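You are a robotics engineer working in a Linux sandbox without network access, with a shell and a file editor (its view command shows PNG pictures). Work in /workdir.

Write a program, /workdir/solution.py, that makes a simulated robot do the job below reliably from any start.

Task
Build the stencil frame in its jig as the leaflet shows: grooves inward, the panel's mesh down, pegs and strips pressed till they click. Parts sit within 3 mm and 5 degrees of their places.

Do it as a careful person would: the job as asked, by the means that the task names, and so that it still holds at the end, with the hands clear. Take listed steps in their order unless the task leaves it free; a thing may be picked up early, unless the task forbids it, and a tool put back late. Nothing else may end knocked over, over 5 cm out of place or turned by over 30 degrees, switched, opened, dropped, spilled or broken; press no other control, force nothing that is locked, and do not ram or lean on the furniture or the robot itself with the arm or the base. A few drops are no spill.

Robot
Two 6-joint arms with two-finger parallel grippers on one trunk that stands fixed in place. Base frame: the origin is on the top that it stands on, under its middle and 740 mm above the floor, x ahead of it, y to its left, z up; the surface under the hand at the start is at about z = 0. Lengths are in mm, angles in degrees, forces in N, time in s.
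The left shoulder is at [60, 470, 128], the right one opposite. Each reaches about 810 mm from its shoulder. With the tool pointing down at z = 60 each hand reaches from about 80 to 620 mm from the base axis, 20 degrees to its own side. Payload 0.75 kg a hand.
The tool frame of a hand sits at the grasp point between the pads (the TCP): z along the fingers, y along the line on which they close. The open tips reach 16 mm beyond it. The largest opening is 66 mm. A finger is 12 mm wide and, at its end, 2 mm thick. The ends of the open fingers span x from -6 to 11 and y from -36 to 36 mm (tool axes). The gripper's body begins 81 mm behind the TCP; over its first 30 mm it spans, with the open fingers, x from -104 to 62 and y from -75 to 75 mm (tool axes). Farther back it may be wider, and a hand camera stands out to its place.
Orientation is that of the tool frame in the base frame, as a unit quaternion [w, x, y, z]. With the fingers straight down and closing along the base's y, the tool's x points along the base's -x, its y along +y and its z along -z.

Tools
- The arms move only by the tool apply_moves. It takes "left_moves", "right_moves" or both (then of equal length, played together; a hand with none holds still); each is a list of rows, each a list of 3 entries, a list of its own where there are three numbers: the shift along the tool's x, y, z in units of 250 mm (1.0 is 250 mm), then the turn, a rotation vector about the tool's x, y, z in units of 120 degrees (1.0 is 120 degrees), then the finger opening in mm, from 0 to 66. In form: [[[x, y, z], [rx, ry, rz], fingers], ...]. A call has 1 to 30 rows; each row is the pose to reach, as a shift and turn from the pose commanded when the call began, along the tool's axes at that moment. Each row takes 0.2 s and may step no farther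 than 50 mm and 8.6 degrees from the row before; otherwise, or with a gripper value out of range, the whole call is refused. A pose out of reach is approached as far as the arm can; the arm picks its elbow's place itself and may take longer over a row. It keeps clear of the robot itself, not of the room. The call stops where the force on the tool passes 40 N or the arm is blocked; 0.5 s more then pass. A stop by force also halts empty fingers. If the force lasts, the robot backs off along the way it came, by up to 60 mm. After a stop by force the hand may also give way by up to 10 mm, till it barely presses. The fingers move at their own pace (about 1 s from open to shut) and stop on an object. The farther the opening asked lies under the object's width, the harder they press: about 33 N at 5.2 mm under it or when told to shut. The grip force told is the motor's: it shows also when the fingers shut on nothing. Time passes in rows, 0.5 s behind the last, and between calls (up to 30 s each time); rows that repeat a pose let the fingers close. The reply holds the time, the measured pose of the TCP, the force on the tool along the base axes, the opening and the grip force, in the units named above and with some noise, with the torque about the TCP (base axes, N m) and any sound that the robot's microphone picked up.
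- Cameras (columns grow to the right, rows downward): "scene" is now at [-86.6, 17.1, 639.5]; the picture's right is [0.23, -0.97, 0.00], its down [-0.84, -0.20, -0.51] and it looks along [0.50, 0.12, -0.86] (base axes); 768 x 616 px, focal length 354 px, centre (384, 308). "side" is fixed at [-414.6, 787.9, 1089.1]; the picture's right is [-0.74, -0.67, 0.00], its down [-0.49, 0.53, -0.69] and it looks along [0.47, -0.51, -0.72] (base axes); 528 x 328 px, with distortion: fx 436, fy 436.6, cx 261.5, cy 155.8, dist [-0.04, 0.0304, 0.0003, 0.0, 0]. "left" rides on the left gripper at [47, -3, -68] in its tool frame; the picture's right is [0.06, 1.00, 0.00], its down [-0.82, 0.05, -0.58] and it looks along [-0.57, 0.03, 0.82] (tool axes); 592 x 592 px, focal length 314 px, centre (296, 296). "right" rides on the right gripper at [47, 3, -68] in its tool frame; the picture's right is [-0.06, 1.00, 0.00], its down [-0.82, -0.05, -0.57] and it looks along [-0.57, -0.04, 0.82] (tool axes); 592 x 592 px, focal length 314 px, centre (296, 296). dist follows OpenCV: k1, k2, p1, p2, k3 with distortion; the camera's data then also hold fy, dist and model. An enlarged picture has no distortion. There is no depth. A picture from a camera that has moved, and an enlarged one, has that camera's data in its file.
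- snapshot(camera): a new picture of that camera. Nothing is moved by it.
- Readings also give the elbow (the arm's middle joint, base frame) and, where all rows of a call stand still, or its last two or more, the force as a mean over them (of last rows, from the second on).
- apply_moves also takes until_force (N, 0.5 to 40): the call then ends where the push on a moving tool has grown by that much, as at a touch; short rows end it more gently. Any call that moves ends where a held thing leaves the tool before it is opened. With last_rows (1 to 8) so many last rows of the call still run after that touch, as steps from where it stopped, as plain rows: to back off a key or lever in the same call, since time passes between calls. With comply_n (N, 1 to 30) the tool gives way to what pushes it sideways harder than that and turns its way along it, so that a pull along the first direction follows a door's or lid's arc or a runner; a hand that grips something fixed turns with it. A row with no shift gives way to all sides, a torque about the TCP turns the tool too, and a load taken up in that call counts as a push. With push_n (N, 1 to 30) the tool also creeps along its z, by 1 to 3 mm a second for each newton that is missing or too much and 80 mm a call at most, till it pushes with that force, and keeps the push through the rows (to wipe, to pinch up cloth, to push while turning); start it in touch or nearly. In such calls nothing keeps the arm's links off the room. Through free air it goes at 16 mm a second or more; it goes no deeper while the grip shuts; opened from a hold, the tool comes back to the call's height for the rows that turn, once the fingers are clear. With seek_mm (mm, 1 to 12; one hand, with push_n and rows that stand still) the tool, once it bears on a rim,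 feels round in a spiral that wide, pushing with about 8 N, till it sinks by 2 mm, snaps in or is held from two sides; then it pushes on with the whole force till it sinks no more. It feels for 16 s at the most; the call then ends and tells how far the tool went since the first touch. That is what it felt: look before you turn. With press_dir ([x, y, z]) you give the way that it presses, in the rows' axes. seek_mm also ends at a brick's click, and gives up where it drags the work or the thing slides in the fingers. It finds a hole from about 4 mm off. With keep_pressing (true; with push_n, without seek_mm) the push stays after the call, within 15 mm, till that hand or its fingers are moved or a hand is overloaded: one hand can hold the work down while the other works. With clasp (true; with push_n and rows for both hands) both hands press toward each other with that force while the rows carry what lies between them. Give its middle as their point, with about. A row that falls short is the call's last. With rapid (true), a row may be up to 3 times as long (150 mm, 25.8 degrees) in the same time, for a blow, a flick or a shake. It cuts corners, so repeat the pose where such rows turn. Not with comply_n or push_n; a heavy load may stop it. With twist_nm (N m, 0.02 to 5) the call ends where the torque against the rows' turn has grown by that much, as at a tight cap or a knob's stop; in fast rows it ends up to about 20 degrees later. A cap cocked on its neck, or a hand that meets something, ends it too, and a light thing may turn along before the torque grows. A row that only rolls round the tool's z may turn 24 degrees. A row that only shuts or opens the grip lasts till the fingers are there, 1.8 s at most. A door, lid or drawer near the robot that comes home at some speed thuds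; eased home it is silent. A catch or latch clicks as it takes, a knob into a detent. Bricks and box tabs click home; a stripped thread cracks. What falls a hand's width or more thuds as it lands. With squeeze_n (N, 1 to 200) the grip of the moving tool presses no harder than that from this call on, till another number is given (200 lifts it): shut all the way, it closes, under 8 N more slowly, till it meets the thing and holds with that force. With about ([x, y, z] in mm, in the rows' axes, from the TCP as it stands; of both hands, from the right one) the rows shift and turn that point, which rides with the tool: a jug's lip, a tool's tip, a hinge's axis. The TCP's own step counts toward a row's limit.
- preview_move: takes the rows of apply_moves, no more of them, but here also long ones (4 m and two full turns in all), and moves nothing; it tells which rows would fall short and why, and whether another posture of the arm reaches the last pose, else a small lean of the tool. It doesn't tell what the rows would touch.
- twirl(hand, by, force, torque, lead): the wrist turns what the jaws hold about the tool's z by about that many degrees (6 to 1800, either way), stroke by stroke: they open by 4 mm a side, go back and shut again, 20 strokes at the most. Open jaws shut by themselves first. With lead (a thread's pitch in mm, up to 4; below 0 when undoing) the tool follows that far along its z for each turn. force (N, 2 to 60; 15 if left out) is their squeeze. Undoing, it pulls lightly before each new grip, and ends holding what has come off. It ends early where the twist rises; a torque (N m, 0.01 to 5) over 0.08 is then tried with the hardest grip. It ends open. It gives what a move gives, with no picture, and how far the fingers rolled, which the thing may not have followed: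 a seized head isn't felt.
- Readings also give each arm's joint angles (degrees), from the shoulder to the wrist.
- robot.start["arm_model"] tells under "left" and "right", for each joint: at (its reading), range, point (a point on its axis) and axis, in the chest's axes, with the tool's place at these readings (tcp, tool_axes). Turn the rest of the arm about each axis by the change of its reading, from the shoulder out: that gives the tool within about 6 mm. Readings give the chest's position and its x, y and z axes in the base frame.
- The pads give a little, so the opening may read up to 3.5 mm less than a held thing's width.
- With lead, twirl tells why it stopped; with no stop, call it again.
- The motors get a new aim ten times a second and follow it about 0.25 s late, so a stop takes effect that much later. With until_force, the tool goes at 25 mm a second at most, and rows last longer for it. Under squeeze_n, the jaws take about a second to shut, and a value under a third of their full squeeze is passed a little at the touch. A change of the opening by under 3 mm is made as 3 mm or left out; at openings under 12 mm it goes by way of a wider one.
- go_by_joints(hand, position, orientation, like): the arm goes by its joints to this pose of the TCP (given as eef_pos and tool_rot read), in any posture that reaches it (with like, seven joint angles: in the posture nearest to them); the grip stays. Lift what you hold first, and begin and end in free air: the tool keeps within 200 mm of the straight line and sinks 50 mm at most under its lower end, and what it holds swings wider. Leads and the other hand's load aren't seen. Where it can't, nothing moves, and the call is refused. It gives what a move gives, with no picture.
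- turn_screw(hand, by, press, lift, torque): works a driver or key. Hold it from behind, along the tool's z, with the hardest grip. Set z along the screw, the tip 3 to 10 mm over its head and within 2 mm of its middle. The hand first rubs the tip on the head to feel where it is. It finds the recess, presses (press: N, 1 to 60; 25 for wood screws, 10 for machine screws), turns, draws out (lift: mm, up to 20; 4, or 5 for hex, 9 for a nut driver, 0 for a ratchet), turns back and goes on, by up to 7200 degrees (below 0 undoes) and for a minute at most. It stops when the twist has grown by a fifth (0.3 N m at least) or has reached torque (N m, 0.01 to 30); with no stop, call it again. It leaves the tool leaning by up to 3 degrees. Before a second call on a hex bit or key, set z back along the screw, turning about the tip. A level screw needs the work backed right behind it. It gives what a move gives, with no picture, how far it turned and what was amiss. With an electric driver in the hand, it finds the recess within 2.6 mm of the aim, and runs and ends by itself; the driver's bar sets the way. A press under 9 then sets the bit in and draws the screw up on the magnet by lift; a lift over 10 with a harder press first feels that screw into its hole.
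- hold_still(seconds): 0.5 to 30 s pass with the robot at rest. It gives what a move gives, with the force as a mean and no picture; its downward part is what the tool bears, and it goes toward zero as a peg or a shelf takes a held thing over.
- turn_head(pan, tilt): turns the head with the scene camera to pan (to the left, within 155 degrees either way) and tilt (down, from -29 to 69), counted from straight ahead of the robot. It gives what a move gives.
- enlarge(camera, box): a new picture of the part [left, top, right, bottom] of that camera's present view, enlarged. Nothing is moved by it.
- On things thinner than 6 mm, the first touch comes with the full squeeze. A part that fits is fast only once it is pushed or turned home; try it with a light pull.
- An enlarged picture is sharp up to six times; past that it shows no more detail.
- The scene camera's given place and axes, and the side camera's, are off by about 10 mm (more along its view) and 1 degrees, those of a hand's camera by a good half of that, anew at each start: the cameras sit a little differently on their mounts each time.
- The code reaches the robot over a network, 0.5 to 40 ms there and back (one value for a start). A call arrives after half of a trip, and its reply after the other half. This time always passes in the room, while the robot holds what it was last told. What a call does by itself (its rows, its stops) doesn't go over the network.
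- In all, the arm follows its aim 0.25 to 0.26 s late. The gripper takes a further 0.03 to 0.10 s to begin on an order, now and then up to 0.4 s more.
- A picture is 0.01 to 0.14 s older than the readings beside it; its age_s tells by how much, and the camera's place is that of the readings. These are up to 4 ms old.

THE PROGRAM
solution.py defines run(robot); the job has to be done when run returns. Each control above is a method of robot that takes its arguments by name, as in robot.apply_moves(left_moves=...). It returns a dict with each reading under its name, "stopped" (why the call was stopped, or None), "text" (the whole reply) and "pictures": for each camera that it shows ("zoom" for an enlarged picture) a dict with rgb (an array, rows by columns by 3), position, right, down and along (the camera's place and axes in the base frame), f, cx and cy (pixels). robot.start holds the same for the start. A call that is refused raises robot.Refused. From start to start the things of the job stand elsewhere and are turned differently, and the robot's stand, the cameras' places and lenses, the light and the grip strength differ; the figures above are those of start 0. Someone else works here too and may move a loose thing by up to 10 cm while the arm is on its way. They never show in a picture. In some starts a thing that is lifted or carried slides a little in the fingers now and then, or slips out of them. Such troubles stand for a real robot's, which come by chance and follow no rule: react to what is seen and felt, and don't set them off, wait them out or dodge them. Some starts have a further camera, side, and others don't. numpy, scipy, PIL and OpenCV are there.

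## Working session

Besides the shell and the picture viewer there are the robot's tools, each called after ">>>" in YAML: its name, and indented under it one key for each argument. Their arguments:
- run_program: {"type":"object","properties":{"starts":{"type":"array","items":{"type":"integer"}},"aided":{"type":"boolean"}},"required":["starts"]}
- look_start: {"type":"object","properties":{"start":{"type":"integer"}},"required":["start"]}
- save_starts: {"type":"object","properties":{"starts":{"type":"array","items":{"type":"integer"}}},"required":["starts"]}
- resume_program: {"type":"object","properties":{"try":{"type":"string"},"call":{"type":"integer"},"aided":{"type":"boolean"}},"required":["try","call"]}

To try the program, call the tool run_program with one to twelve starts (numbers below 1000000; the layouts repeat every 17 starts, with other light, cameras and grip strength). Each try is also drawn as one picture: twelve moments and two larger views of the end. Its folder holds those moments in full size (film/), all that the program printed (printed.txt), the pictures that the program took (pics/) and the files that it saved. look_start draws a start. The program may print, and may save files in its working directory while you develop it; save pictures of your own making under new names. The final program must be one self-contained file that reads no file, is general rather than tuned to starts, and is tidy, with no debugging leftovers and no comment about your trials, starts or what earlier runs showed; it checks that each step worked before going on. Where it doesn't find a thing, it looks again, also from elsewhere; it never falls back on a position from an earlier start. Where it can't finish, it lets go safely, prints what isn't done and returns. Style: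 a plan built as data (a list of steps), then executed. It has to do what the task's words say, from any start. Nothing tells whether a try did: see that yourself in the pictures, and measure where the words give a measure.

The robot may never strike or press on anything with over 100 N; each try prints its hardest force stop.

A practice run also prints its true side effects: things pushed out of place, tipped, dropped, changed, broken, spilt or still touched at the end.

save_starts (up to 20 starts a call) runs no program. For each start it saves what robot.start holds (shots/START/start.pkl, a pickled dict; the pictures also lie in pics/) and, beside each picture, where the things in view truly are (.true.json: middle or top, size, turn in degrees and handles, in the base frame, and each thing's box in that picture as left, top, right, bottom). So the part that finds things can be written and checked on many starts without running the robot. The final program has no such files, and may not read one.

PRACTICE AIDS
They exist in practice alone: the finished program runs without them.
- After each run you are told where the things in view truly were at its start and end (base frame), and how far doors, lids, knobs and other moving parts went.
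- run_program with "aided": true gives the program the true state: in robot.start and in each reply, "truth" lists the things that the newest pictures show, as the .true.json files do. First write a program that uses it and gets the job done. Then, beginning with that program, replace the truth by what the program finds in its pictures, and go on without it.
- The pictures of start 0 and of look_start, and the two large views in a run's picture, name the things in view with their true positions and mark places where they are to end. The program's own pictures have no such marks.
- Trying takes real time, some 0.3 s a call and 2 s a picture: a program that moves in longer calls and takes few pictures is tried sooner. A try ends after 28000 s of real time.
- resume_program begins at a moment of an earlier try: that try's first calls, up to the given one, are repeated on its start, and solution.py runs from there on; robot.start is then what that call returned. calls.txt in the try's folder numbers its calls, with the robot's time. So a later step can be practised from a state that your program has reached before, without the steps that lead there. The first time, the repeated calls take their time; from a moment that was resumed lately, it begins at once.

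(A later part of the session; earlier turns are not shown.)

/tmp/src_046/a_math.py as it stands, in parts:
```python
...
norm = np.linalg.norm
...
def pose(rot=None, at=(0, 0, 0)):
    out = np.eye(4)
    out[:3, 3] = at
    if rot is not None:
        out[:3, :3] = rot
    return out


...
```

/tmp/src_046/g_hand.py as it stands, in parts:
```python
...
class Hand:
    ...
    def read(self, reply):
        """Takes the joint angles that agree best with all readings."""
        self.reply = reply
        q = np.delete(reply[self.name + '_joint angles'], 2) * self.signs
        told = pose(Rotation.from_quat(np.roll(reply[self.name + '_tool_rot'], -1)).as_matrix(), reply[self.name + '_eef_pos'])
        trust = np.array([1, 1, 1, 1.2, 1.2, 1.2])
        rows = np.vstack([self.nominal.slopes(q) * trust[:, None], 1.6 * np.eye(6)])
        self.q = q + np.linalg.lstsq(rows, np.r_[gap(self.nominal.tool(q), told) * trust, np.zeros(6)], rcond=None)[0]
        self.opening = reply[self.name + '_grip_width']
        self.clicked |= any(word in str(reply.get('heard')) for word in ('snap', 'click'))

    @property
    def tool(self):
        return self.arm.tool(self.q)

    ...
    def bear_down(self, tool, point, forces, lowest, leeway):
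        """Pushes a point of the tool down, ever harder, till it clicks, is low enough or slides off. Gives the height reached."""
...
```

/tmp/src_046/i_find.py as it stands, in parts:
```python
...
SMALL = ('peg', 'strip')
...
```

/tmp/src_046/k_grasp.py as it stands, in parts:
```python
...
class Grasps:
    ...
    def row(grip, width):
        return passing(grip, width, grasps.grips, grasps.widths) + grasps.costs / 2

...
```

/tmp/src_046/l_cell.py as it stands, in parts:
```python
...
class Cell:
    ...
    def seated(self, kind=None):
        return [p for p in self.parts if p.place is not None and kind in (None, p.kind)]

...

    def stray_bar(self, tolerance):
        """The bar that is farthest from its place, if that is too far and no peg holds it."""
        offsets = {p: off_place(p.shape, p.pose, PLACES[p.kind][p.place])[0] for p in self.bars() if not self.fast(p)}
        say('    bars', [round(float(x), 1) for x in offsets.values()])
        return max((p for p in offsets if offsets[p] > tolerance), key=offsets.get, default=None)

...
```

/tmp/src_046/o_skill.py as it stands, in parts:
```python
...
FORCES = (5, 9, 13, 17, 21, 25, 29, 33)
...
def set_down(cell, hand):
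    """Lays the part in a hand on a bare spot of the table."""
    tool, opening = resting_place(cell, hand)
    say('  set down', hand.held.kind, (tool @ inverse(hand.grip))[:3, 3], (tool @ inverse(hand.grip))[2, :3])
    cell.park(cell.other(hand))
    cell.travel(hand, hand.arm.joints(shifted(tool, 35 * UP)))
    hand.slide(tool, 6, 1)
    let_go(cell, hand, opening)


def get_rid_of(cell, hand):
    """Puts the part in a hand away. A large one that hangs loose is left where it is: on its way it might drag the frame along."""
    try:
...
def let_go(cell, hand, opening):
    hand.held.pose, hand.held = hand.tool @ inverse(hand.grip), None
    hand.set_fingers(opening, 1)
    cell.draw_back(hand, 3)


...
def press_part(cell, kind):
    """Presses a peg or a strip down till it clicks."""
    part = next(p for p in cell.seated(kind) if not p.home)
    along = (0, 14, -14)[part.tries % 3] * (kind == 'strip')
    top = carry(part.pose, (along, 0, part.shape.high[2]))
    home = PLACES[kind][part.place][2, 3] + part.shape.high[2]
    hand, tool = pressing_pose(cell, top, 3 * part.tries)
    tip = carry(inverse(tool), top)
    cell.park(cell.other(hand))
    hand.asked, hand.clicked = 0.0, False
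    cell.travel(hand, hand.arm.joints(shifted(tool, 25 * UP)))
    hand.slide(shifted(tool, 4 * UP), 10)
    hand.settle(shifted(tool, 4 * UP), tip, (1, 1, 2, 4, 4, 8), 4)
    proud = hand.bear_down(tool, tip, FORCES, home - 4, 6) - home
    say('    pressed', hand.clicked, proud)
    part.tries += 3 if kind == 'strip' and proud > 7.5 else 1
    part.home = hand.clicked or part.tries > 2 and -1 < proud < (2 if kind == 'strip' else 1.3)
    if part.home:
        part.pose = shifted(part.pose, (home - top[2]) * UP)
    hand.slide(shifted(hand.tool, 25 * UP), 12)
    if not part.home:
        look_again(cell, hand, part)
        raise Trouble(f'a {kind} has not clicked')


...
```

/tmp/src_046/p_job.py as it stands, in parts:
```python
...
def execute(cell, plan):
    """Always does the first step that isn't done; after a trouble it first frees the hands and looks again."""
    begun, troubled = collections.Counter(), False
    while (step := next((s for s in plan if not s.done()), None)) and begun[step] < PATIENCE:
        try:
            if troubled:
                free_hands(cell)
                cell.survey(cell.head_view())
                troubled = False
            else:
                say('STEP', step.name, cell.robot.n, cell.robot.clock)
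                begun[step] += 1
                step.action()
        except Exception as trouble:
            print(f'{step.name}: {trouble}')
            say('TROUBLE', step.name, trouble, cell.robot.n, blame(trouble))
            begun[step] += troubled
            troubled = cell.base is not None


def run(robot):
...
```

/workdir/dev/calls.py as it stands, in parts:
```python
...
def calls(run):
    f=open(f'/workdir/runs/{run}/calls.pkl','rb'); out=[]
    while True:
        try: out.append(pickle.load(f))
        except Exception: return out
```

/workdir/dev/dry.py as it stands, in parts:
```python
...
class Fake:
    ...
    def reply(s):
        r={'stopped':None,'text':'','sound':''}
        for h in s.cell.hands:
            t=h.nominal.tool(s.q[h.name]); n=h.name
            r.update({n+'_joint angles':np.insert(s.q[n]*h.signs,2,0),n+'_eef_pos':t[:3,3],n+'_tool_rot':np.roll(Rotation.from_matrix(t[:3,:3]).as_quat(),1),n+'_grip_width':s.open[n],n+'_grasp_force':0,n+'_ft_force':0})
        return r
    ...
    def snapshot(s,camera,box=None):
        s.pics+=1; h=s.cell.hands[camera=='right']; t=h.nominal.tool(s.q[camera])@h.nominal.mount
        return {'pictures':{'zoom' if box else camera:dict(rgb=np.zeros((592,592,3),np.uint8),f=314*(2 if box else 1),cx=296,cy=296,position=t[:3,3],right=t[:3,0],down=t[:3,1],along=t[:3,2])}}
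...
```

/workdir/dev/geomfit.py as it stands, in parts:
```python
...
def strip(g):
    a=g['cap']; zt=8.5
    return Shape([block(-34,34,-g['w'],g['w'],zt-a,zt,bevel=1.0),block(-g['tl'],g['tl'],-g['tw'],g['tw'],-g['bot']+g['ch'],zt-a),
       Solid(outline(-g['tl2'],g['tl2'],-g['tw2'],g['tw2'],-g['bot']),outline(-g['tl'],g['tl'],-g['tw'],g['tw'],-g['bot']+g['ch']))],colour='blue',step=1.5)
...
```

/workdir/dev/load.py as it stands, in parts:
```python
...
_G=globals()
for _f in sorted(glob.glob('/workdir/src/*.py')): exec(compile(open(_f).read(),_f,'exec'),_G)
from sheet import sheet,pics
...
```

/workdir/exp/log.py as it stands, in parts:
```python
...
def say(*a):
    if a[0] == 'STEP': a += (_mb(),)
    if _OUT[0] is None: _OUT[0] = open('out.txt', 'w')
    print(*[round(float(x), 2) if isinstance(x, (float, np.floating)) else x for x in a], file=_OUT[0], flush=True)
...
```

View /tmp/m.png

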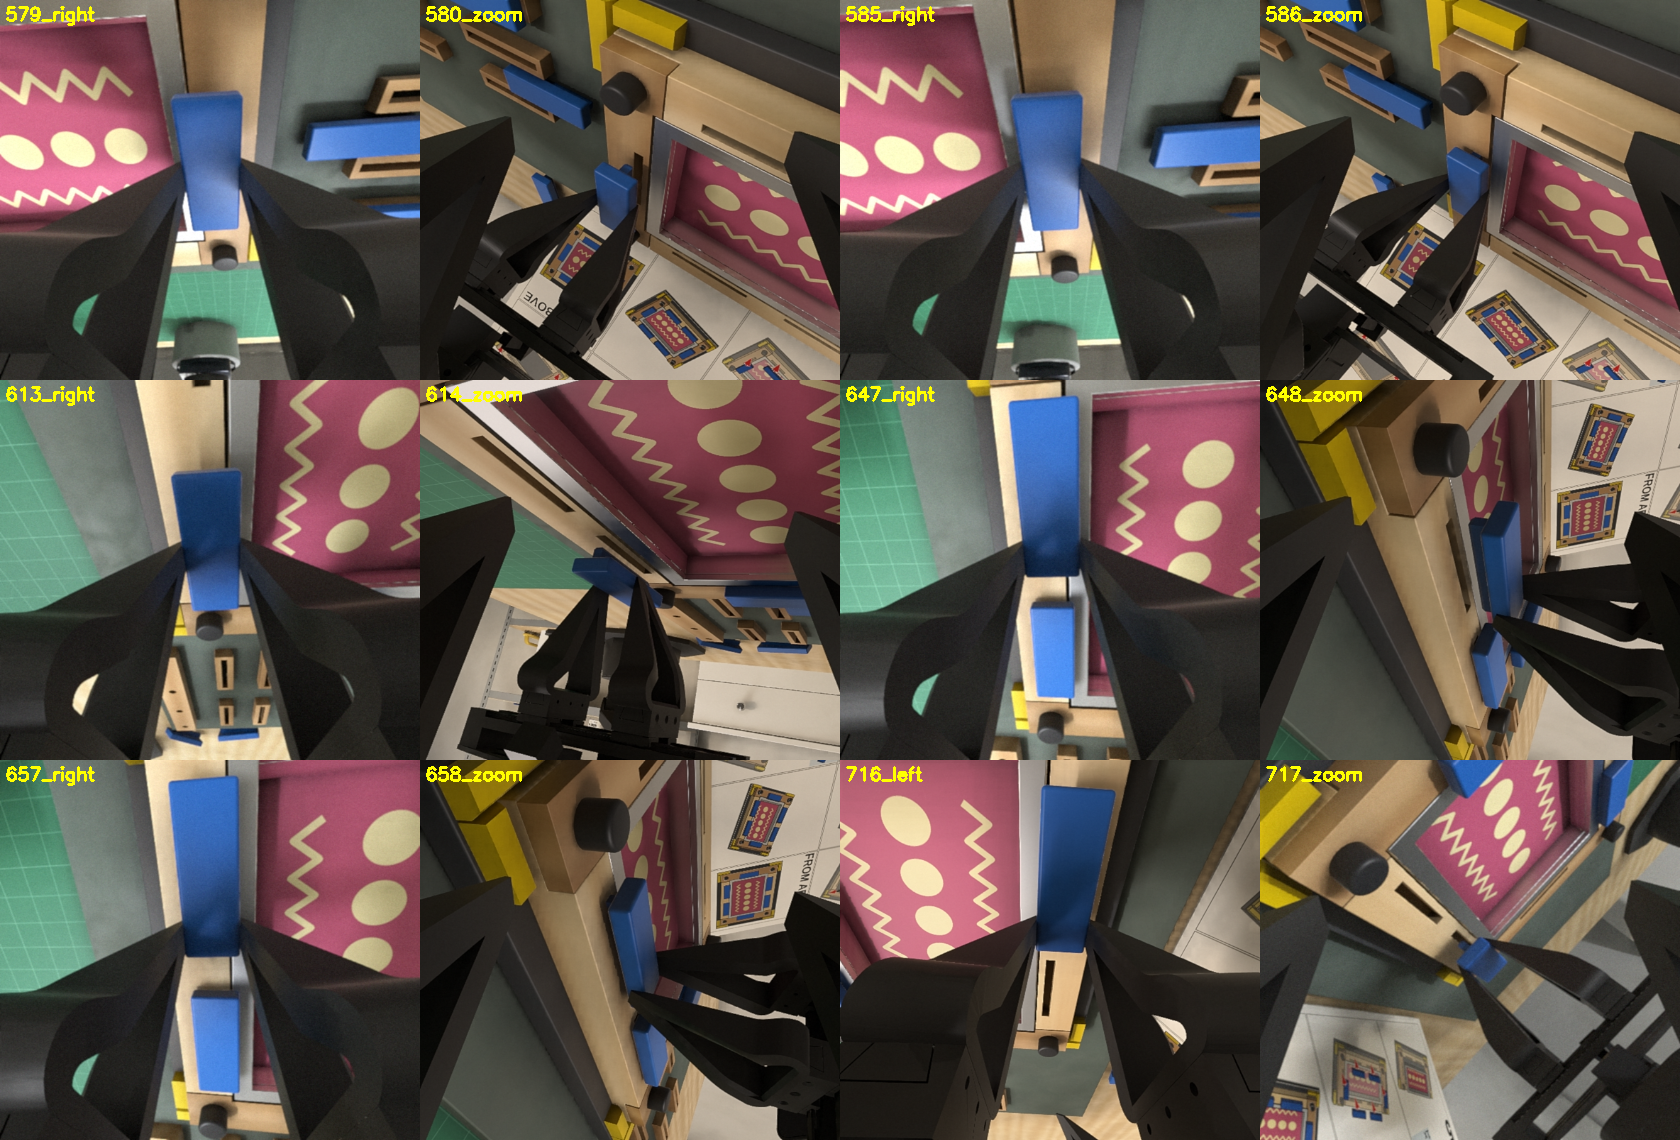

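```bash
cd /workdir && cat > dev/clicks.py <<'EOF'
"""clicks.py PREFIX...: at which force, and in which step, parts clicked."""
import sys,glob,collections,re
S=collections.Counter()
for d in sorted(sum([glob.glob(f'/workdir/runs/{p}*/out.txt') for p in sys.argv[1:]],[])):
    step=''; row=[]; cent=0
    for l in open(d):
        if l.startswith('STEP'): step=l.split()[1:3]; cent+='centre' in l
        if l.strip().startswith('push') and l.strip().endswith('True'):
            f=int(l.split()[2]); S[(step[0],step[1],f)]+=1; row.append(f"{step[1][0]}{f}{'H' if step[0]=='seat' else '' if step[0]=='press' else '!!'}")
    print(d.split('/')[-2],' '.join(row),'centred',cent)
for k in sorted(S): print(k,S[k])
EOF
python3 dev/clicks.py 038 039 041 042 043 046 050; grep -n "^JIG" -A6 src/c_parts.py; sed -n 1,60p src/c_parts.py
cat > solution.py <<'EOF'
import numpy as np
def run(robot):
    print(robot.start.get('heard'), robot.start['right_ft_force'], robot.start['right_eef_pos'], robot.start['right_grip_width'])
    T = robot.snapshot(camera='right').get('truth') or []
    print([t['centre'] for t in T if 'strip' in t['name']])
EOF
```

```text
038_start164 p21 p9 p17 p17 s13 s9 s5 s9 s5 s9 centred 0
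038_start168 p13 p13 p9 p17 s13 s9 s9 s9 s5 s9 centred 0
038_start171 p9 p17 p17 p9 s13 s9 s9 s13 s9 s5H centred 1
038_start172 p9 p13 p17 p13 s9 s5 s9 s9 s13 s9 centred 1
038_start173 p17 p13 p13 p9 s13 s9 s13 s13 s9 s13 centred 0
038_start174 p13 p13 p13 p13 s9 s17 s13 s13 s5 s9 centred 1
038_start175 p13 p13 p13 p21 s9 s5 s9 s9 s9 s9 centred 0
038_start176 p13 p13 p21 p21 s9 s9 s13 s9 s13 s9 centred 1
039_start177 p9 p17 p9 p13 s9 s9 s9 s13 s9 s9 centred 0
039_start178 p9 p13 p13 p13 s5 s9 s9 s5H s9 s9 centred 0
039_start179 p9 p9 p13 p13 s13 s9 s13 s5 s5 s9 centred 0
039_start180 p17 p9 p17 p17 s9 s9 s9 s9 s9 s9 centred 1
039_start181 p9 p13 p13 p13 s13 s5 s13 s9 s9 s9 centred 0
039_start182 p13 p13 p17 p9 s13 s13 s5 s9 s9 s17 centred 0
039_start183 p9 p13 p9 p17 s13 s9 s17 s9 s9 s9 centred 0
039_start184 p13 p9 p13 p17 s9 s9 s5 s13 s9 s9 centred 0
042_start193 p9 p13 p9 p17 s17 s13 s9 s13 s9 s9 centred 0
042_start194 p17 p17 p13 p13 s13 s9 s13 s9 s13 s9 centred 0
042_start198 p13 p17 p5 p9 s13 s9 s13 s9 s9 s9 centred 1
042_start200 p9 p13 p9 p13 s9 s13 s9 s13 s9 s17 centred 0
042_start202 p13 p13 p13 p17 s9 s9 s9 s9 s13 s5 centred 0
042_start203 p9 p13 p17 p13 centred 0
042_start205 p13 p9 p13 p13 s5 s17 s5 s13 s13 s13 centred 0
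042_start207 p13 p9 p17 p9 s5 s9 s9 s5 s5 s9 centred 0
043_start203 p9 p13 p17 p13 s9 s13 s5 s9 s13 s13 centred 1
043_start207 p13 p13 p17 p13 s9 s13 s13 s9 s9 s9 centred 0
043_start208 p17 p13 p9 p9 s5 s9 s13 s13 s17 s13 centred 0
043_start209 p13 p13 p13 p13 s5 s5 s13 s9 s9 s9 centred 0
043_start210 p9 p13 p13 p13 s9 s9 s9 s9 s9 s13 centred 0
043_start218 p17 p9H p13 p13 s9 s9 s17 s17 s13 s9 centred 1
043_start219 p13 p9 p13 p13 s13 s9 s13 s9 s9 s13 centred 1
043_start220 p17 p9 p13 p13 s9 s9 s9 s9 s9 s9 centred 0
046_start211 p13 p9 p17 p17 s13 s9 s9 s13 s13 s9 centred 1
046_start212 p13 p17 p17 p17 s13 s5H s13 s9 s9 s9 centred 0
046_start213 p13 p9 p9 p17 s13 s17 s9 s9 s5 s9 centred 0
046_start214 p13 p13 p9 p13 s13 s5 s9 s9 s5 s9 centred 0
046_start215 p9 p13 p5 p9 s13 s13 s9 s9 s9 s9 centred 0
046_start227 p17 p17 p13 p9 s9 s9 s9 s5 s9 s13 centred 1
046_start236 p9 p9 p13 p13 s9 s9 s9 s9 s5 s5 centred 1
046_start237 p13 p9 p13 p13 s9 s9 s9 s13 s9 s5 centred 1
050_start250 p13 p13 p17 p9 s17 s5 s17 s17 s13 s13 centred 0
050_start254 p13 p13 p17 p9 s9 s9 s9 s9 s9 s9 centred 1
('press', 'peg', 5) 2
('press', 'peg', 9) 44
('press', 'peg', 13) 81
('press', 'peg', 17) 36
('press', 'peg', 21) 4
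('press', 'strip', 5) 30
('press', 'strip', 9) 138
('press', 'strip', 13) 62
('press', 'strip', 17) 13
('seat', 'peg', 9) 1
('seat', 'strip', 5) 3
89:JIG = Shape([block(-146, 146, -116, 116, BOARD_TOP, FLOOR, bevel=0.8)], colour='dark', step=8)
90-BOARD = Shape([block(-440, 440, -165, 165, 0, BOARD_TOP, bevel=0.8)], step=12)
91-STATION = [(shape, ORIGIN) for shape in (CORNERS, JIG, RACKS, BOARD)]
92-LEAFLET = Solid(outline(-215, 215, 177, 380, 0), outline(-215, 215, 332, 380, 265), edged=False)
93-WALL = Solid(outline(-800, 800, 372, 400, 0), outline(-800, 800, 372, 400, 900), edged=False)
94-BACKDROP = Shape([LEAFLET, WALL], motley=[LEAFLET, WALL])
95-PALM = Shape([block(-22, 27, -76, 76, -112, -72), block(27, 63, -13, 13, -90, -58), block(-104, -22, -33, 33, -130, -81),
# ---------------------------------------------------------------- the kit and the gripper

SLOT_Y = 5.05       # a bar's slots lie this far from its middle, on the side of its groove
FLOOR = 23.0        # height of the jig's floor
BOARD_TOP = 9.0


def slot(x):
    return block(x - 30.5, x + 30.5, SLOT_Y - 3.1, SLOT_Y + 3.1, 0, 10)


def make_long_bar():
    return Shape([block(-130, 130, -17, 17, -10, 0), block(-95, 95, -17, 17, 0, 5), block(-95, 95, -17, 12, 5, 10)],
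                 [slot(-45), slot(45)], [rim(x, 0, 0, 4.5, 1, -1, count=24) for x in (-113, 113)], 'wood')


def make_short_bar():
    return Shape([block(-65.3, 65.3, -17, 17, -10, 0), block(-100, 100, -17, 17, 0, 5), block(-100, 100, -17, 12, 5, 10),
                  block(71, 100, 12, 17, 5, 10), block(-100, -71, 12, 17, 5, 10)],
                 [slot(0)], [rim(x, 0, 10, 4.5, 1, -1, count=24) for x in (-83, 83)], 'wood')


def make_panel():
    def ring(x, y, z0, z1, **how):
        return [block(-x, x, 59, y, z0, z1, **how), block(-x, x, -y, -59, z0, z1, **how),
                block(89, x, -59, 59, z0, z1, **how), block(-x, -89, -59, 59, z0, z1, **how)]
    metal = ring(99.5, 69.5, 5.5, 10, bevel=0.5) + ring(95, 65, -10, 5.5)
    shape = Shape(metal + [block(-89, 89, -59, 59, -10, -8.4)], step=3, motley=metal)
    printed_dots = [rim(30.26 * i, 0, -8.4, 11.78, 1, 0, count=30) for i in range(-2, 3)]
    shape.edges = np.vstack([shape.edges[shape.edges[:, 2] > 9]] + printed_dots)       # the walls mirror their surroundings
    return shape


def make_peg():
    return Shape([drum(0, 0, 9, 3, 15), drum(0, 0, 3.9, -13, 3), drum(0, 0, 2.7, -15, -13, 3.9)], [],
                 [rim(0, 0, 15, 9, 1, bevel=2.0), rim(0, 0, 3, 9, -1), rim(0, 0, -15, 2.7, -1, count=16),
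                  flank(9, 3.5, 12.5), flank(3.9, -12.5, 2.5)], 'black')


def make_strip():
    tip = Solid(outline(-28.8, 28.8, -1.85, 1.85, -8.5), outline(-30, 30, -2.6, 2.6, -6.8))
    return Shape([block(-34, 34, -11.5, 11.5, 0.5, 8.5, bevel=1.0), block(-30, 30, -2.6, 2.6, -6.8, 0.5), tip],
                 colour='blue', step=1.5)


def make_corners():
    def profile(inner, outer):
        return [(inner, FLOOR), (outer, FLOOR), (outer, 32), (inner + 3, 32), (inner, 27.8)]
    solids = []
    for mirror in itertools.product((1, -1), (1, -1), (1,)):
        solids.append(Solid(*[np.array([(x, y, z) for x, z in profile(131, 144.2)]) * mirror for y in (69.9, 114.1)]))
        solids.append(Solid(*[np.array([(x, y, z) for y, z in profile(101, 114.1)]) * mirror for x in (100, 130.2)]))
    return Shape(solids, colour='yellow', step=3)


def make_racks():
    return Shape([block(x - 36, x + 36, y - 9, y + 9, BOARD_TOP, 19.5) for x, y in RACK_SLOTS]
                 + [block(191.5, 398.5, -149, -121, BOARD_TOP, 22.6)],
                 [block(x - 31.2, x + 31.2, y - 3.2, y + 3.2, 12, 19.5) for x, y in RACK_SLOTS], [], 'wood', step=4)
```

>>> resume_program:
  try: "048_start250"
  call: 572
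  aided: true

```text
start 250: the program ran to its end; ended at 937 s after 1 calls; force stops 0; side effects: frame strip0 is still touched; picture: runs/051_start250/film.png
truly, at the start (base frame, mm): long frame bar middle [229.0, 452.0, 19.0], turned 100.0 degrees; short frame bar middle [448.0, -215.0, 19.0], turned -90.0 degrees; long frame bar middle [299.0, 380.0, 19.0], turned -90.0 degrees; short frame bar middle [510.0, -215.0, 19.0], turned -90.0 degrees; stencil panel middle [409.0, 460.0, 19.0], turned -89.0 degrees; corner peg middle [184.0, -104.0, 15.0], turned -175.0 degrees; corner peg middle [554.0, -225.0, 9.0], turned 110.0 degrees; corner peg middle [170.0, -348.0, 8.0], turned -9.0 degrees; corner peg middle [346.0, -215.0, 18.0], turned -6.0 degrees; locking strip middle [295.0, -155.0, 21.0], turned -90.0 degrees; locking strip middle [223.0, -390.0, 8.0], turned -47.0 degrees; locking strip middle [365.0, -118.0, 18.0], turned 91.0 degrees; locking strip middle [165.0, -250.0, 9.0], turned -165.0 degrees; locking strip middle [313.0, -380.0, 8.0], turned 12.0 degrees; locking strip middle [578.0, -172.0, 9.0], turned -177.0 degrees; frame jig middle [370.0, 80.0, 21.0], turned -90.0 degrees
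truly, at the end (base frame, mm): long frame bar middle [452.0, 80.0, 33.0], turned 90.0 degrees; short frame bar middle [369.0, 193.0, 33.0], turned -180.0 degrees; long frame bar middle [286.0, 79.0, 33.0], turned -90.0 degrees; short frame bar middle [369.0, -34.0, 33.0], turned 0.0 degrees; stencil panel middle [369.0, 80.0, 33.0], turned 90.0 degrees; corner peg middle [452.0, 193.0, 40.0], turned 176.0 degrees; corner peg middle [286.0, 192.0, 41.0], turned 88.0 degrees; corner peg middle [452.0, -33.0, 40.0], turned -88.0 degrees; corner peg middle [286.0, -34.0, 41.0], turned -146.0 degrees; locking strip middle [291.0, 34.0, 46.0], turned -90.0 degrees; locking strip middle [223.0, -390.0, 8.0], turned -47.0 degrees; locking strip middle [365.0, -118.0, 18.0], turned 91.0 degrees; locking strip middle [369.0, -29.0, 44.0], turned 0.0 degrees; locking strip middle [313.0, -380.0, 8.0], turned 12.0 degrees; locking strip middle [578.0, -172.0, 9.0], turned -177.0 degrees; frame parts board middle [370.0, 80.0, 12.0], turned -90.0 degrees
pop [-5.8, -13.8, -3.9] [288.0, 32.4, 62.5] 21.9
[[291.0, 34.0, 46.0], [223.0, -390.0, 8.0], [365.0, -118.0, 18.0], [369.0, -29.0, 44.0], [313.0, -380.0, 8.0], [578.0, -172.0, 9.0]]
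```

```bash
cd /workdir && cat runs/*/out.txt | grep HEARD | awk '{$1="";$2="";print}' | sort | uniq -c | sort -rn | head; grep -l "HEARD.*pop" runs/*/out.txt; python3 - <<'EOF'
import sys,collections; sys.path.insert(0,'/workdir/dev')
from calls import calls
C=calls('050_start250'); K={}
for n,k,r in C:
    if isinstance(r,dict): K.setdefault(n,set()).update(r.keys())
for n in K: print(n, 'heard' in K[n], len(K[n]), sorted(K[n])[:8])
print([ (n,r.get('heard')) for n,k,r in C if isinstance(r,dict) and 'heard' in r][:5])
EOF
sed -n 25,41p src/g_hand.py; grep -n "\.read(" src/*.py; sed -n 12,30p src/i_find.py; grep -n "\.home" src/*.py
```

```text
   1230   snap
     10   thud
      2   pop
      1   pop, pop
runs/025_start134/out.txt
runs/029_start119/out.txt
runs/039_start178/out.txt
start False 25 ['arm_model', 'chest axes', 'chest position', 'clock', 'head pan, tilt', 'left_eef_pos', 'left_elbow', 'left_ft_force']
go_by_joints False 24 ['chest axes', 'chest position', 'clock', 'head pan, tilt', 'left_eef_pos', 'left_elbow', 'left_ft_force', 'left_grasp_force']
turn_head False 24 ['chest axes', 'chest position', 'clock', 'head pan, tilt', 'left_eef_pos', 'left_elbow', 'left_ft_force', 'left_grasp_force']
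snapshot False 5 ['pictures', 'stopped', 'taken', 'text', 'truth']
enlarge False 6 ['2.00 times; it has an f, cx and cy of its own', '3.87 times; it has an f, cx and cy of its own', 'pictures', 'stopped', 'text', 'truth']
hold_still False 26 ['chest axes', 'chest position', 'clock', 'head pan, tilt', 'left_eef_pos', 'left_elbow', 'left_ft_force', 'left_grasp_force']
apply_moves True 29 ['chest axes', 'chest position', 'clock', 'head pan, tilt', 'heard', "left joints allow a turn about the tool's z of", 'left_eef_pos', 'left_elbow']
[('apply_moves', 'snap'), ('apply_moves', 'snap'), ('apply_moves', 'snap'), ('apply_moves', 'snap'), ('apply_moves', 'snap')]
class Hand:
    """One arm: keeps track of its command, and makes up for the sag and friction of its joints."""

    def __init__(self, robot, name):
        self.robot, self.name = robot, name
        self.side = 1 if name == 'left' else -1
        self.signs = np.array([-1, 1, 1, -1, 1, -1]) if name == 'left' else np.ones(6)
        self.nominal = self.arm = Arm(self.side)
        self.told_mount = self.nominal.mount        # the camera's place on the hand, as its pictures tell it
        self.learnt = np.zeros((2, 6))
        self.sightings, self.tint = [], np.ones(3)
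        self.held, self.grip = None, ORIGIN         # the part in the fingers, and the tool's pose in that part's frame
        self.width = 0                              # the opening at which it was gripped
        self.clicked = False
        self.read(robot.start)
        self.asked = WIDE if self.opening > 60 else float(self.opening)
        self.command, self.sure = self.nominal.tool(self.q), False
src/g_hand.py:39:        self.read(robot.start)
src/g_hand.py:80:            self.read(self.robot.hold_still(seconds=0.5))
src/g_hand.py:83:        self.read(self.reply)
src/g_hand.py:98:        self.read(self.robot.go_by_joints(hand=self.name, position=command[:3, 3].tolist(),
src/g_hand.py:121:            self.read(self.robot.apply_moves(**{self.name + '_moves': rows}))
ORDER = list(KIT)
MADE_BY = {'long bar': (), 'short bar': ('long bar',), 'peg': ('short bar',), 'panel': BARS, 'strip': BARS}     # what makes its place


class Part:
    """A part of the kit, and how well it was seen."""

    def __init__(self, kind, at, score=0.0, edges=0):
        self.kind, self.shape, self.pose = kind, SHAPES[kind], at
        self.score, self.edges = score, edges
        self.place = None       # the number of its place in the frame, once it is in it
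        self.home = False       # whether it has clicked
        self.tries = 0          # how often it was seated or pressed in vain

    @property
    def body(self):
        return self.shape, self.pose

    def overlaps(self, other):
src/i_find.py:23:        self.home = False       # whether it has clicked
src/l_cell.py:47:        return part.place is not None and any(p.home and (p is part or part.kind not in SMALL and part.touches(p, 3)) for p in self.parts)
src/n_watch.py:38:        self.pegs = [PLACES['peg'][p.place][:3, 3] for p in cell.seated('peg') if p.home and by_jig]
src/o_skill.py:258:    part.place, part.home = index, hand.clicked and kind in SMALL
src/o_skill.py:345:    part = next(p for p in cell.seated(kind) if not p.home)
src/o_skill.py:359:    part.home = hand.clicked or part.tries > 2 and -1 < proud < (2 if kind == 'strip' else 1.3)
src/o_skill.py:360:    if part.home:
src/o_skill.py:363:    if not part.home:
src/p_job.py:49:                                 lambda k=kind, n=number: sum(p.home for p in cell.seated(k)) >= n))
```

```bash
cd /workdir && for r in 025_start134 029_start119 039_start178; do echo == $r; grep -n -B9 -A5 "HEARD.*pop" runs/$r/out.txt | cut -c1-170 | head -36; done; sed -n 62,160p src/g_hand.py; sed -n 20,75p src/n_watch.py
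```

```text
== 025_start134
13-  calibrated right 8
14-STEP seat long bar 1 84 1034.9 464
15-    lying short bar [ 0.3  -4.84  0.58  1.8  -0.25  0.  ] 0.75 #1@86
16-    reach 0.49 [ 0.46 -0.17 -0.28  0.13  0.07 -0.12]
17-    close 34.0 33.3 33.0
18-    fit [-4.81  0.28  0.82 -0.01  1.54 -0.17] [(220, 0.82)] cam 0.24 rest 33 0.81 #2@91
19-  set down short bar [-190.01 -224.5    11.5 ] [ 0. -0.  1.]
20-  STOP 93 stopped in row 4 (right hand): the arm was blocked; the commanded pose is now the measured one
21-  STOP 95 stopped in row 9 (right hand): the arm was blocked; the commanded pose is now the measured one
22:  HEARD 95 pop, pop
23-  HEARD 97 snap
24-STEP seat long bar 1 100 1064.3 464
25-    lying short bar [   0.84  -15.78   12.39 -175.74    1.09   -0.1 ] 0.16 #3@105
26-  examine short bar [-113.12   -4.38   34.7 ] [ -21.96    1.59   19.4  -130.96   -3.55  122.3 ] [0.0, 0.07, 0.08, 0.1] #4@114
27-TROUBLE seat long bar 1 a short bar is no longer where it was 114 [('fit_part', 2596), ('pick_up', 2375)]
== 029_start119
275-    fit [-0.    0.07 -0.47 -1.75  0.92  0.16] [(84, 0.91), (204, 0.56)] cam 0.47 rest 309 0.82 #57@518
276-    bars []
277-    hover 1.2 [-0.53  0.28  0.72 -0.64  0.25 -0.2 ]
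278-    enter -0.63 [-0.88  0.55  8.37 -0.71  0.35 -0.24] [-0.94  0.45]
279-    push right 5 [-0.7   0.43  4.09] [5.5, 8.1, 12.2] False
280-    push right 9 [-0.65  0.53  4.07] [7.2, 10.0, 18.6] False
281-    push right 13 [-0.53  0.52  4.06] [-2.8, -3.1, 17.0] False
282-  HEARD 527 snap
283-    push right 17 [ 1.5  -0.84 -3.47] [2.3, 5.0, 23.6] True
284:  HEARD 528 pop
285-  HEARD 529 snap
286-STEP seat strip 2 530 909.4 413
287-  pick strip [235.05 -75.2   19.86] tilt 0.9 cost 2.94 [('right', 23.0, 37.0, 1)]
288-    lying strip [ 0.13 -0.01  0.36 -0.91  1.58 -0.59] 0.82 #58@535
289-    reach 0.75 [-0.74 -0.14 -0.58 -0.09  0.53  0.38]
== 039_start178
331-    bars []
332-    hover 0.41 [ 0.04 -0.2  -0.04 -0.22  0.04 -0.06]
333-    enter -0.34 [ 0.56  0.93  8.66  0.12  0.01 -0.06] [0.58 0.96]
334-    fit [-0.01 -0.   -0.01 -0.17  0.29  0.13] [(84, 0.96), (104, 0.75)] cam 1.0 rest 530 0.85 #72@655
335-    bars []
336-    hover 1.32 [-0.62  0.21  0.18  0.26  0.5  -0.09]
337-    enter -4.52 [-0.77 -0.58  4.48 -0.16  0.8  -0.08] [-0.86 -0.6 ]
338-  HEARD 662 snap
339-    push left 5 [-0.75 -0.64 -2.54] [12.4, -11.2, 16.9] True
340:  HEARD 663 pop
341-  HEARD 664 snap
342-STEP seat strip 5 665 1115.9 456
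343-  pick strip [456.27  27.14  12.85] tilt 44.56 cost 8.45 [('right', 23.0, 37.0, 38)]
344-    lying strip [ 0.04 -0.38  0.89 -0.48  0.71  0.84] 0.71 #73@668
345-    reach 0.23 [ 0.02  0.09 -0.03  0.22 -0.57 -0.12]
    def picture(self, zoom=1):
        """A view from the hand's camera, at the place where the arm's model puts it."""
        if zoom == 1:
            picture = self.robot.snapshot(camera=self.name)['pictures'][self.name]
            self.picture_size = np.array(picture['rgb'].shape[1::-1])
        else:
            box = np.outer((1 - 1 / zoom, 1 + 1 / zoom), self.picture_size / 2).astype(int)
            picture = self.robot.enlarge(camera=self.name, box=box.ravel().tolist())['pictures']['zoom']
        view = View(picture, tint=self.tint)
        self.q = self.nominal.joints(view.told @ inverse(self.told_mount))
        view.posture, view.camera = self.q, self.tool @ self.arm.mount
        view.hiding = [(self.gripper()[0][0], inverse(self.arm.mount), 1.5)]
        return view

    def gauge_mount(self):
        """Compares the readings of the arm at rest with the place that its camera tells."""
        mounts = []
        for _ in range(5):
            self.read(self.robot.hold_still(seconds=0.5))
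            mounts.append(inverse(self.nominal.tool(self.q)) @ self.picture().told)
        self.told_mount = nudged(mounts[0], gap(mounts[0], np.array(mounts)).mean(0))
        self.read(self.reply)

    def trail(self, q, way):
        """How far the joints end from their command after going up (1), down (-1) or nowhere (0)."""
        weight = self.nominal.weight_on_joints(q)
        sticking = STICKING + np.abs(weight) * (0, 0.087, 0, 0.1, 0.1, 0)
        return SAG * weight - way * sticking + (self.learnt[0] * (1 - way) + self.learnt[1] * (1 + way)) / 2

    def learn(self, goal, way, gain):
        miss = np.clip(self.q - goal, -1, 1)
        self.learnt = np.clip(self.learnt + gain * miss * [way < 0, way > 0], -1, 1)

    def anchor(self, q):
        """Goes to a posture in free air by a call that leaves no doubt about the command."""
        command = self.nominal.tool(q)
        self.read(self.robot.go_by_joints(hand=self.name, position=command[:3, 3].tolist(),
                                          orientation=np.roll(Rotation.from_matrix(command[:3, :3]).as_quat(), 1).tolist(),
                                          like=np.insert(q * self.signs, 2, 0).tolist()))
        self.command, self.sure = command, not self.reply['stopped']

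    def make_sure(self):
        if not self.sure:
            with contextlib.suppress(self.robot.Refused):
                self.anchor(self.q - self.trail(self.q, 0))

    def send(self, commands):
        """Plays commanded joint angles, one set a row. Tells whether they ran to their end."""
        if not np.isfinite(commands).all():
            raise Trouble(f'the {self.name} arm cannot reach there')
        poses = [self.command]
        for goal in self.nominal.tool(np.array(commands)):
            step = gap(poses[-1], goal)
            count = math.ceil(max(norm(step[:3]) / 48, norm(step[3:]) / 8.2, 1))
            poses += [nudged(poses[-1], step * (i + 1) / count) for i in range(count)]
        for first in range(1, len(poses), 21):
            batch = np.array(poses[first:first + 21])
            rows = [[(s[:3, 3] / 250).tolist(), (turn_vec(s[:3, :3]) / 120).tolist(), self.asked]
                    for s in inverse(self.command) @ batch]
            self.read(self.robot.apply_moves(**{self.name + '_moves': rows}))
            self.command, cut_short = batch[-1], self.reply['stopped'] or 'out of reach' in self.reply['text']
            if cut_short:
                say('  SHORT', self.robot.n, self.q) if not self.reply['stopped'] else 0
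                self.command, self.sure = self.nominal.tool(self.q - self.trail(self.q, 0)), False
            if self.held and abs(self.opening - self.width) > 4:
                raise Trouble(f'the {self.held.kind} has slipped in the fingers')
            if cut_short:
                return False
        return True

    def follow(self, path, rest=0):
        """Takes the joints through the postures of a path, one a row."""
        path = np.array(path)
        moves = np.diff(np.vstack([self.q, path]), axis=0)
        ways = np.sign(moves) * (np.abs(np.cumsum(moves[::-1], 0)[::-1]) + np.abs(np.cumsum(moves, 0)) > 0.2)
        commands = path - self.trail(path, ways)
        done = self.send(list(commands) + [commands[-1]] * rest)
        if done and np.abs(self.q - path[-1]).max() < 1.5:
            self.learn(path[-1], ways[-1], 0.3)
        return done

    def line(self, goal, step=25):
        """The postures along the straight way to a pose of the tool, slowing toward its end."""
        way = gap(self.tool, goal)
        count = math.ceil(max(norm(way[:3]) / step, norm(way[3:]) / 5, 1)) + 1
        shares = np.minimum((np.arange(count) + 1) / (count - 0.7), 1)
        return self.arm.joints(np.array([nudged(self.tool, way * share) for share in shares]))

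    def slide(self, goal, step=25, rest=0):
        path = self.line(goal, step) if np.isfinite(goal).all() else None
        if path is None or joint_room(path).min() < -8:
            raise Trouble(f'the {self.name} arm cannot go that way')
        return self.follow(path, rest)

    def creep(self, command, rows):
        """Changes the commanded joint angles evenly over some rows."""
        start = self.nominal.joints(self.command)
        return self.send([start + (command - start) * min(i / rows, 1) for i in range(1, rows + 2)])

    steps = np.array([gap(at, bar.pose @ inverse(PLACES[bar.kind][bar.place]) @ at) for bar in bars] or [np.zeros(6)])
    step = steps.mean(0) * ON_THE_LEVEL
    if kind == 'short bar':
        step[5] = -math.degrees((steps[0, 0] - steps[1, 0]) / (bars[0].pose[1, 3] - bars[1].pose[1, 3]))
    return nudged(at, step)


class Look:
    """Pictures of one part by one or both hands, fitted together with the jig and the bars in it."""

    def __init__(self, cell, part, hands, zoom=1):
        self.part, self.hands = part, hands
        self.views = [hand.picture(zoom if i else 1) for i, hand in enumerate(hands)]
        for hand, view in zip(hands, self.views):
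            view.hiding += [(shape, inverse(view.camera) @ at, 2.0) for shape, at in cell.other(hand).gripper()]
        by_jig = np.abs(hands[0].tool[:2, 3]).max() < 170 and hands[0].tool[2, 3] < 125
        self.marks = [CORNERS, JIG] if by_jig else []
        self.bars = cell.bars(part) if by_jig else []
        self.pegs = [PLACES['peg'][p.place][:3, 3] for p in cell.seated('peg') if p.home and by_jig]
        self.others = [p.body for p in cell.lying(part) if p not in self.bars and norm(p.pose[:2, 3]) < 300]

    def arrange(self, x, guess, pivot, held):
        """The poses of the part, the cameras and the bars for some parameters."""
        count = 6 + 6 * len(self.views)
        cameras = [nudged(view.camera, step) for view, step in zip(self.views, x[6:count].reshape(-1, 6))]
        at = pivot @ nudged(ORIGIN, x[:6]) @ inverse(pivot) @ guess
        bars = [nudged(bar.pose, np.array([a, b, 0, 0, 0, c])) for bar, (a, b, c) in zip(self.bars, x[count:].reshape(-1, 3))]
        return cameras[0] @ inverse(self.views[0].camera) @ at if held else at, cameras, bars

    def play(self, poses):
        """How far the bars, at some poses, are from their places and from each other at the pegs, over what is likely."""
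        places = [PLACES[bar.kind][bar.place] for bar in self.bars]
        misses = [gap(place, at) / IN_THE_JIG[bar.kind] for bar, place, at in zip(self.bars, places, poses)]
        for peg in self.pegs:
            holes = [carry(at @ inverse(place), peg) for place, at in zip(places, poses) if norm(place[:3, 3] - peg) < 130]
            misses += [(hole - holes[0]) / PEG_PLAY for hole in holes[1:]]
        return np.concatenate([[0], *misses])

    def fit(self, guess, pivot, doubt, reach, held):
        """The shares of the part's edges and of all others that are found near a guess, the bars that aren't, and the poses."""
        def layout(x):
            at, cameras, bars = self.arrange(x, guess, pivot, held)
            things = [(self.part.shape, at)] + [(b.shape, p) for b, p in zip(self.bars, bars)] + [(s, ORIGIN) for s in self.marks]
            entries = []
            for view, eye in zip(self.views, inverse(np.array(cameras))):
                seen = [(shape, eye @ p, 0.5) for shape, p in things + self.others]
                entries += [(view, *seen[i][:2], seen[:i] + seen[i + 1:] + view.hiding, 0 < i <= len(bars)) for i in range(len(things))]
            return entries

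        stride, first_bar = 1 + len(self.bars + self.marks), 6 + 6 * len(self.views)
        x, _, traces = solve(layout, np.r_[doubt, CAMERA_DOUBT * len(self.views), BAR_DOUBT * len(self.bars)], reach,
                             prior=lambda x: self.play(self.arrange(x, guess, pivot, held)[2]))
        lost = []
        for i, (bar, step) in enumerate(zip(self.bars, x[first_bar:].reshape(-1, 3)), 1):
            if any(t.count for t in traces[i::stride]) and support(traces[i::stride]) < 0.55:       # caught on edges not its own
                step[:] = 0
```

```bash
cd /workdir && python3 - <<'EOF'
import glob,numpy as np,re
P={'peg':[],'strip':[]}; B={'peg':[],'strip':[]}; N=[]
for d in sorted(sum([glob.glob(f'/workdir/runs/{p}*/out.txt') for p in '035 036 037 038 039 041 042 043 046 050'.split()],[])):
    hs=[]
    for l in open(d):
        if l.startswith('STEP'): step=l.split()[1:3]; hs=[]
        if l.strip().startswith('push'): hs.append(float(re.findall(r'\[(.*?)\]',l)[0].split()[2])-4)
        if l.strip().startswith('pressed'):
            w=l.split()
            if w[1]=='True':
                P[step[1]].append(float(w[2]))
                if len(hs)>1: B[step[1]].append(hs[-2])
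            else: N.append((d.split('/')[-2],step[1],w[2]))
for k in P: print(k,len(P[k]),'home',np.percentile(P[k],[0,1,5,50,95,99,100]).round(2),'before',np.percentile(B[k],[0,1,5,50,95,100]).round(2))
print(N)
EOF
```

```text
peg 167 home [-1.17 -0.94 -0.62  0.26  1.22  1.52  2.14] before [0.74 1.22 1.76 3.7  4.72 5.32]
strip 243 home [0.07 0.25 0.58 1.13 1.81 2.27 2.46] before [0.99 1.28 1.53 2.11 2.81 3.25]
[('042_start207', 'peg', '2.81')]
```

```bash
cd /workdir && cat dev/sub.py && python3 - <<'EOF'
import sys; sys.path.insert(0,'/workdir/dev')
def sub(f,a,b):
    p='/workdir/src/'+f; t=open(p).read(); assert t.count(a)==1,(f,a,t.count(a)); open(p,'w').write(t.replace(a,b))
sub('g_hand.py',"""        self.clicked = False
        self.read(robot.start)""","""        self.clicked = False
        self.pops = []                              # where the tool was when something was heard to leave its catch
        self.read(robot.start)""")
sub('g_hand.py',"""        self.clicked |= any(word in str(reply.get('heard')) for word in ('snap', 'click'))
""","""        heard = str(reply.get('heard'))
        self.clicked |= 'snap' in heard or 'click' in heard
        if 'pop' in heard:
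            self.pops.append(self.tool[:3, 3])
""")
sub('i_find.py',"""        self.home = False       # whether it has clicked
""","""        self.home = False       # whether it has been pressed till it clicked
        self.suspect = False    # whether it has clicked, but may have left its catch since
""")
sub('l_cell.py',"""    def stray_bar(self, tolerance):""","""    def heed_pops(self):
        \"\"\"The pegs and strips near a hand that heard a pop are to be pressed again.\"\"\"
        for hand in self.hands:
            for part in self.seated():
                if part.home and any(norm(point - part.pose[:3, 3]) < 85 for point in hand.pops):
                    print(f'A {part.kind} may have popped out of its catch.')
                    part.home, part.suspect, part.tries = False, True, 0
            hand.pops = []

    def stray_bar(self, tolerance):""")
sub('o_skill.py',"""    part.place, part.home = index, hand.clicked and kind in SMALL
    try:
        let_go(cell, hand, opening)
    finally:
""","""    try:
        let_go(cell, hand, opening)
    finally:
        part.place, part.home, part.suspect = index, False, hand.clicked        # the fingers may draw it out again as the arm springs back
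""")
sub('o_skill.py',"""    \"\"\"Presses a peg or a strip down till it clicks.\"\"\"""","""    \"\"\"Presses a peg or a strip down till it clicks; one that has clicked before, till it is clear that it is still home.\"\"\"""")
sub('o_skill.py',"""    proud = hand.bear_down(tool, tip, FORCES, home - 4, 6) - home
    say('    pressed', hand.clicked, proud)
    part.tries += 3 if kind == 'strip' and proud > 7.5 else 1
    part.home = hand.clicked or part.tries > 2 and -1 < proud < (2 if kind == 'strip' else 1.3)
""","""    proud = hand.bear_down(tool, tip, FORCES[:5] if part.suspect else FORCES, home - 4, 6) - home
    say('    pressed', hand.clicked, proud, part.suspect)
    part.tries += 3 if kind == 'strip' and proud > 7.5 else 1
    still_home = part.suspect and -1.5 < proud < 2.7
    part.home = hand.clicked or still_home or part.tries > 2 and -1 < proud < (2 if kind == 'strip' else 1.3)
""")
sub('p_job.py',"""            troubled = cell.base is not None
""","""            troubled = cell.base is not None
        cell.heed_pops()
""")
EOF
sed -n 250,268p src/o_skill.py; grep -n "tries" src/*.py; sed -n 1,60p dev/dry.py
```

```text
def sub(p,a,b,n=1):
    p='/workdir/'+p; s=open(p).read(); assert a in s,(p,a); open(p,'w').write(s.replace(a,b) if n==0 else s.replace(a,b,n))
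def between(p,a,b,new):
    p='/workdir/'+p; s=open(p).read(); i=s.index(a); j=s.index(b,i) if b else len(s); open(p,'w').write(s[:i]+new+s[j:])
        hand.slide(shifted(hand.tool, -height_over(hand, over) * UP), 5, 3)
        if blocked:
            raise Trouble(f'something is in the way of a {kind}')
        hand.make_sure()
    else:
        cell.jammed = True
        raise Trouble(f'a {kind} will not go in')
    left_at = LET_GO[kind] if kind in SMALL and not hand.clicked else 0
    try:
        let_go(cell, hand, opening)
    finally:
        part.place, part.home, part.suspect = index, False, hand.clicked        # the fingers may draw it out again as the arm springs back
        part.pose = shifted((PLACES[kind][index] if kind == 'peg' else place_of(cell, kind, index)) @ turned, left_at * UP)
    if kind == 'peg':
        cell.pinned(part)
    elif kind not in SMALL:
        check_seated(cell, part, part.pose, watchers)


src/g_hand.py:193:    def settle(self, goal, point, slack, tries=10):
src/g_hand.py:195:        for attempt in range(tries + 1):
src/g_hand.py:201:            if left < 1 + 0.1 * attempt or attempt == tries:
src/i_find.py:25:        self.tries = 0          # how often it was seated or pressed in vain
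src/l_cell.py:55:                    part.home, part.suspect, part.tries = False, True, 0
src/n_watch.py:63:            entries = []
src/n_watch.py:66:                entries += [(view, *seen[i][:2], seen[:i] + seen[i + 1:] + view.hiding, 0 < i <= len(bars)) for i in range(len(things))]
src/n_watch.py:67:            return entries
src/o_skill.py:274:    if aside > WELL_LAID[part.kind][0] + 0.3 * part.tries or height > WELL_LAID[part.kind][1]:
src/o_skill.py:275:        part.tries += 1
src/o_skill.py:346:    along = (0, 14, -14)[part.tries % 3] * (kind == 'strip')
src/o_skill.py:349:    hand, tool = pressing_pose(cell, top, 3 * part.tries)
src/o_skill.py:358:    part.tries += 3 if kind == 'strip' and proud > 7.5 else 1
src/o_skill.py:360:    part.home = hand.clicked or still_home or part.tries > 2 and -1 < proud < (2 if kind == 'strip' else 1.3)
src/o_skill.py:370:    """Finds out what has become of a part that did not click. After three tries, or one on the rim, it is to come out again."""
src/o_skill.py:377:    if part.tries > 2:
src/o_skill.py:378:        part.place, part.tries = None, 0
"""Dry run: ideal arms, blank pictures, vision returns its guess."""
import sys; sys.path.insert(0,'/workdir/dev')
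import load, traceback
from load import *
G=load._G
L=pickle.load(open('/workdir/dev/layouts.pkl','rb')); start0=pickle.load(open('/workdir/shots/0/start.pkl','rb'))
V='-v' in sys.argv
G['say']=lambda *a: print(*[round(float(x),2) if isinstance(x,(float,np.floating)) else x for x in a]) if V else None
G['show']=lambda t:''
class Fake:
    Refused=RuntimeError
    def __init__(s):
        s.start=start0; s.n=0; s.rows=0; s.pics=0; s.arms={'left':Arm(1),'right':Arm(-1)}; s.open={'left':66,'right':66}; s.width={'left':0,'right':0}; s.cmd={}; s.q={}
    def reply(s):
        r={'stopped':None,'text':'','sound':''}
        for h in s.cell.hands:
            t=h.nominal.tool(s.q[h.name]); n=h.name
            r.update({n+'_joint angles':np.insert(s.q[n]*h.signs,2,0),n+'_eef_pos':t[:3,3],n+'_tool_rot':np.roll(Rotation.from_matrix(t[:3,:3]).as_quat(),1),n+'_grip_width':s.open[n],n+'_grasp_force':0,n+'_ft_force':0})
        return r
    def move(s,n,t):
        h=s.cell.hands[n=='right']; c=h.nominal.joints(t); assert np.isfinite(c).all(),'unreachable'
        s.cmd[n]=t; lo,hi=c+h.trail(c,1),c+h.trail(c,-1); s.q[n]=np.clip(s.q[n],lo,hi)
    def go_by_joints(s,hand,position,orientation,like): s.move(hand,pose(Rotation.from_quat(np.roll(orientation,-1)).as_matrix(),position)); s.n+=1; return s.reply()
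    def apply_moves(s,**k):
        s.n+=1
        for key,rows in k.items():
            n=key[:-6]; c=last=s.cmd[n]; s.rows+=len(rows)
            for a,b,o in rows:
                t=c@pose(turn(np.array(b)*120),np.array(a)*250); d=gap(last,t); assert norm(d[:3])<50 and norm(d[3:])<8.6 and type(o) is float; last=t; s.move(n,t)
                if o>s.width[n]: s.width[n]=0
                s.open[n]=max(o,s.width[n])
        return s.reply()
    def snapshot(s,camera,box=None):
        s.pics+=1; h=s.cell.hands[camera=='right']; t=h.nominal.tool(s.q[camera])@h.nominal.mount
        return {'pictures':{'zoom' if box else camera:dict(rgb=np.zeros((592,592,3),np.uint8),f=314*(2 if box else 1),cx=296,cy=296,position=t[:3,3],right=t[:3,0],down=t[:3,1],along=t[:3,2])}}
    enlarge=snapshot
def fake(s):
    r=Fake(); r.clock=0; c=r.cell=Cell(r); base=c.base=true_base(s); c.calibrated=c.hands
    c.stand(base,ORIGIN,ORIGIN)
    for h in c.hands: h.q=r.q[h.name]=c.parked(h)
    for h in c.hands: h.anchor(c.parked(h))
    c.parts=[Part(k,a) for k,a in L[s]]; return c,r
G['blame']=lambda e:[(f.name,f.lineno) for f in traceback.extract_tb(e.__traceback__)[1:]] if isinstance(e,Trouble) else traceback.format_exc()
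G['say']=lambda *a: print(*[round(float(x),2) if isinstance(x,(float,np.floating)) else x for x in a]) if V or a[0] in('TROUBLE','    NO HELPER') else None
Cell.head_view=lambda c:[c.park(h) for h in c.hands]
G['search']=lambda *a:[]
Cell.seen_again=lambda c,p,v:p.pose
Cell.survey=lambda *a:None
_bear=Hand.bear_down
def bear(h,*a):
    z=_bear(h,*a); h.clicked=h.held is None; return z
Hand.bear_down=bear
G['support']=lambda *a:.9
G['rated']=lambda kind,guess,*a,**k: Part(kind,guess,.9,100)
if '-f' in sys.argv:
    Look.fit=lambda s,guess,pivot,doubt,reach,held:Fit(.9,.9,[False]*len(s.bars),guess,[v.camera for v in s.views],[b.pose for b in s.bars])
    G['fit_pose']=lambda *a:(0,0)
Cell.sight=lambda *a:True
G['gauge_frame']=lambda *a:None
_close=G['close_on']
```

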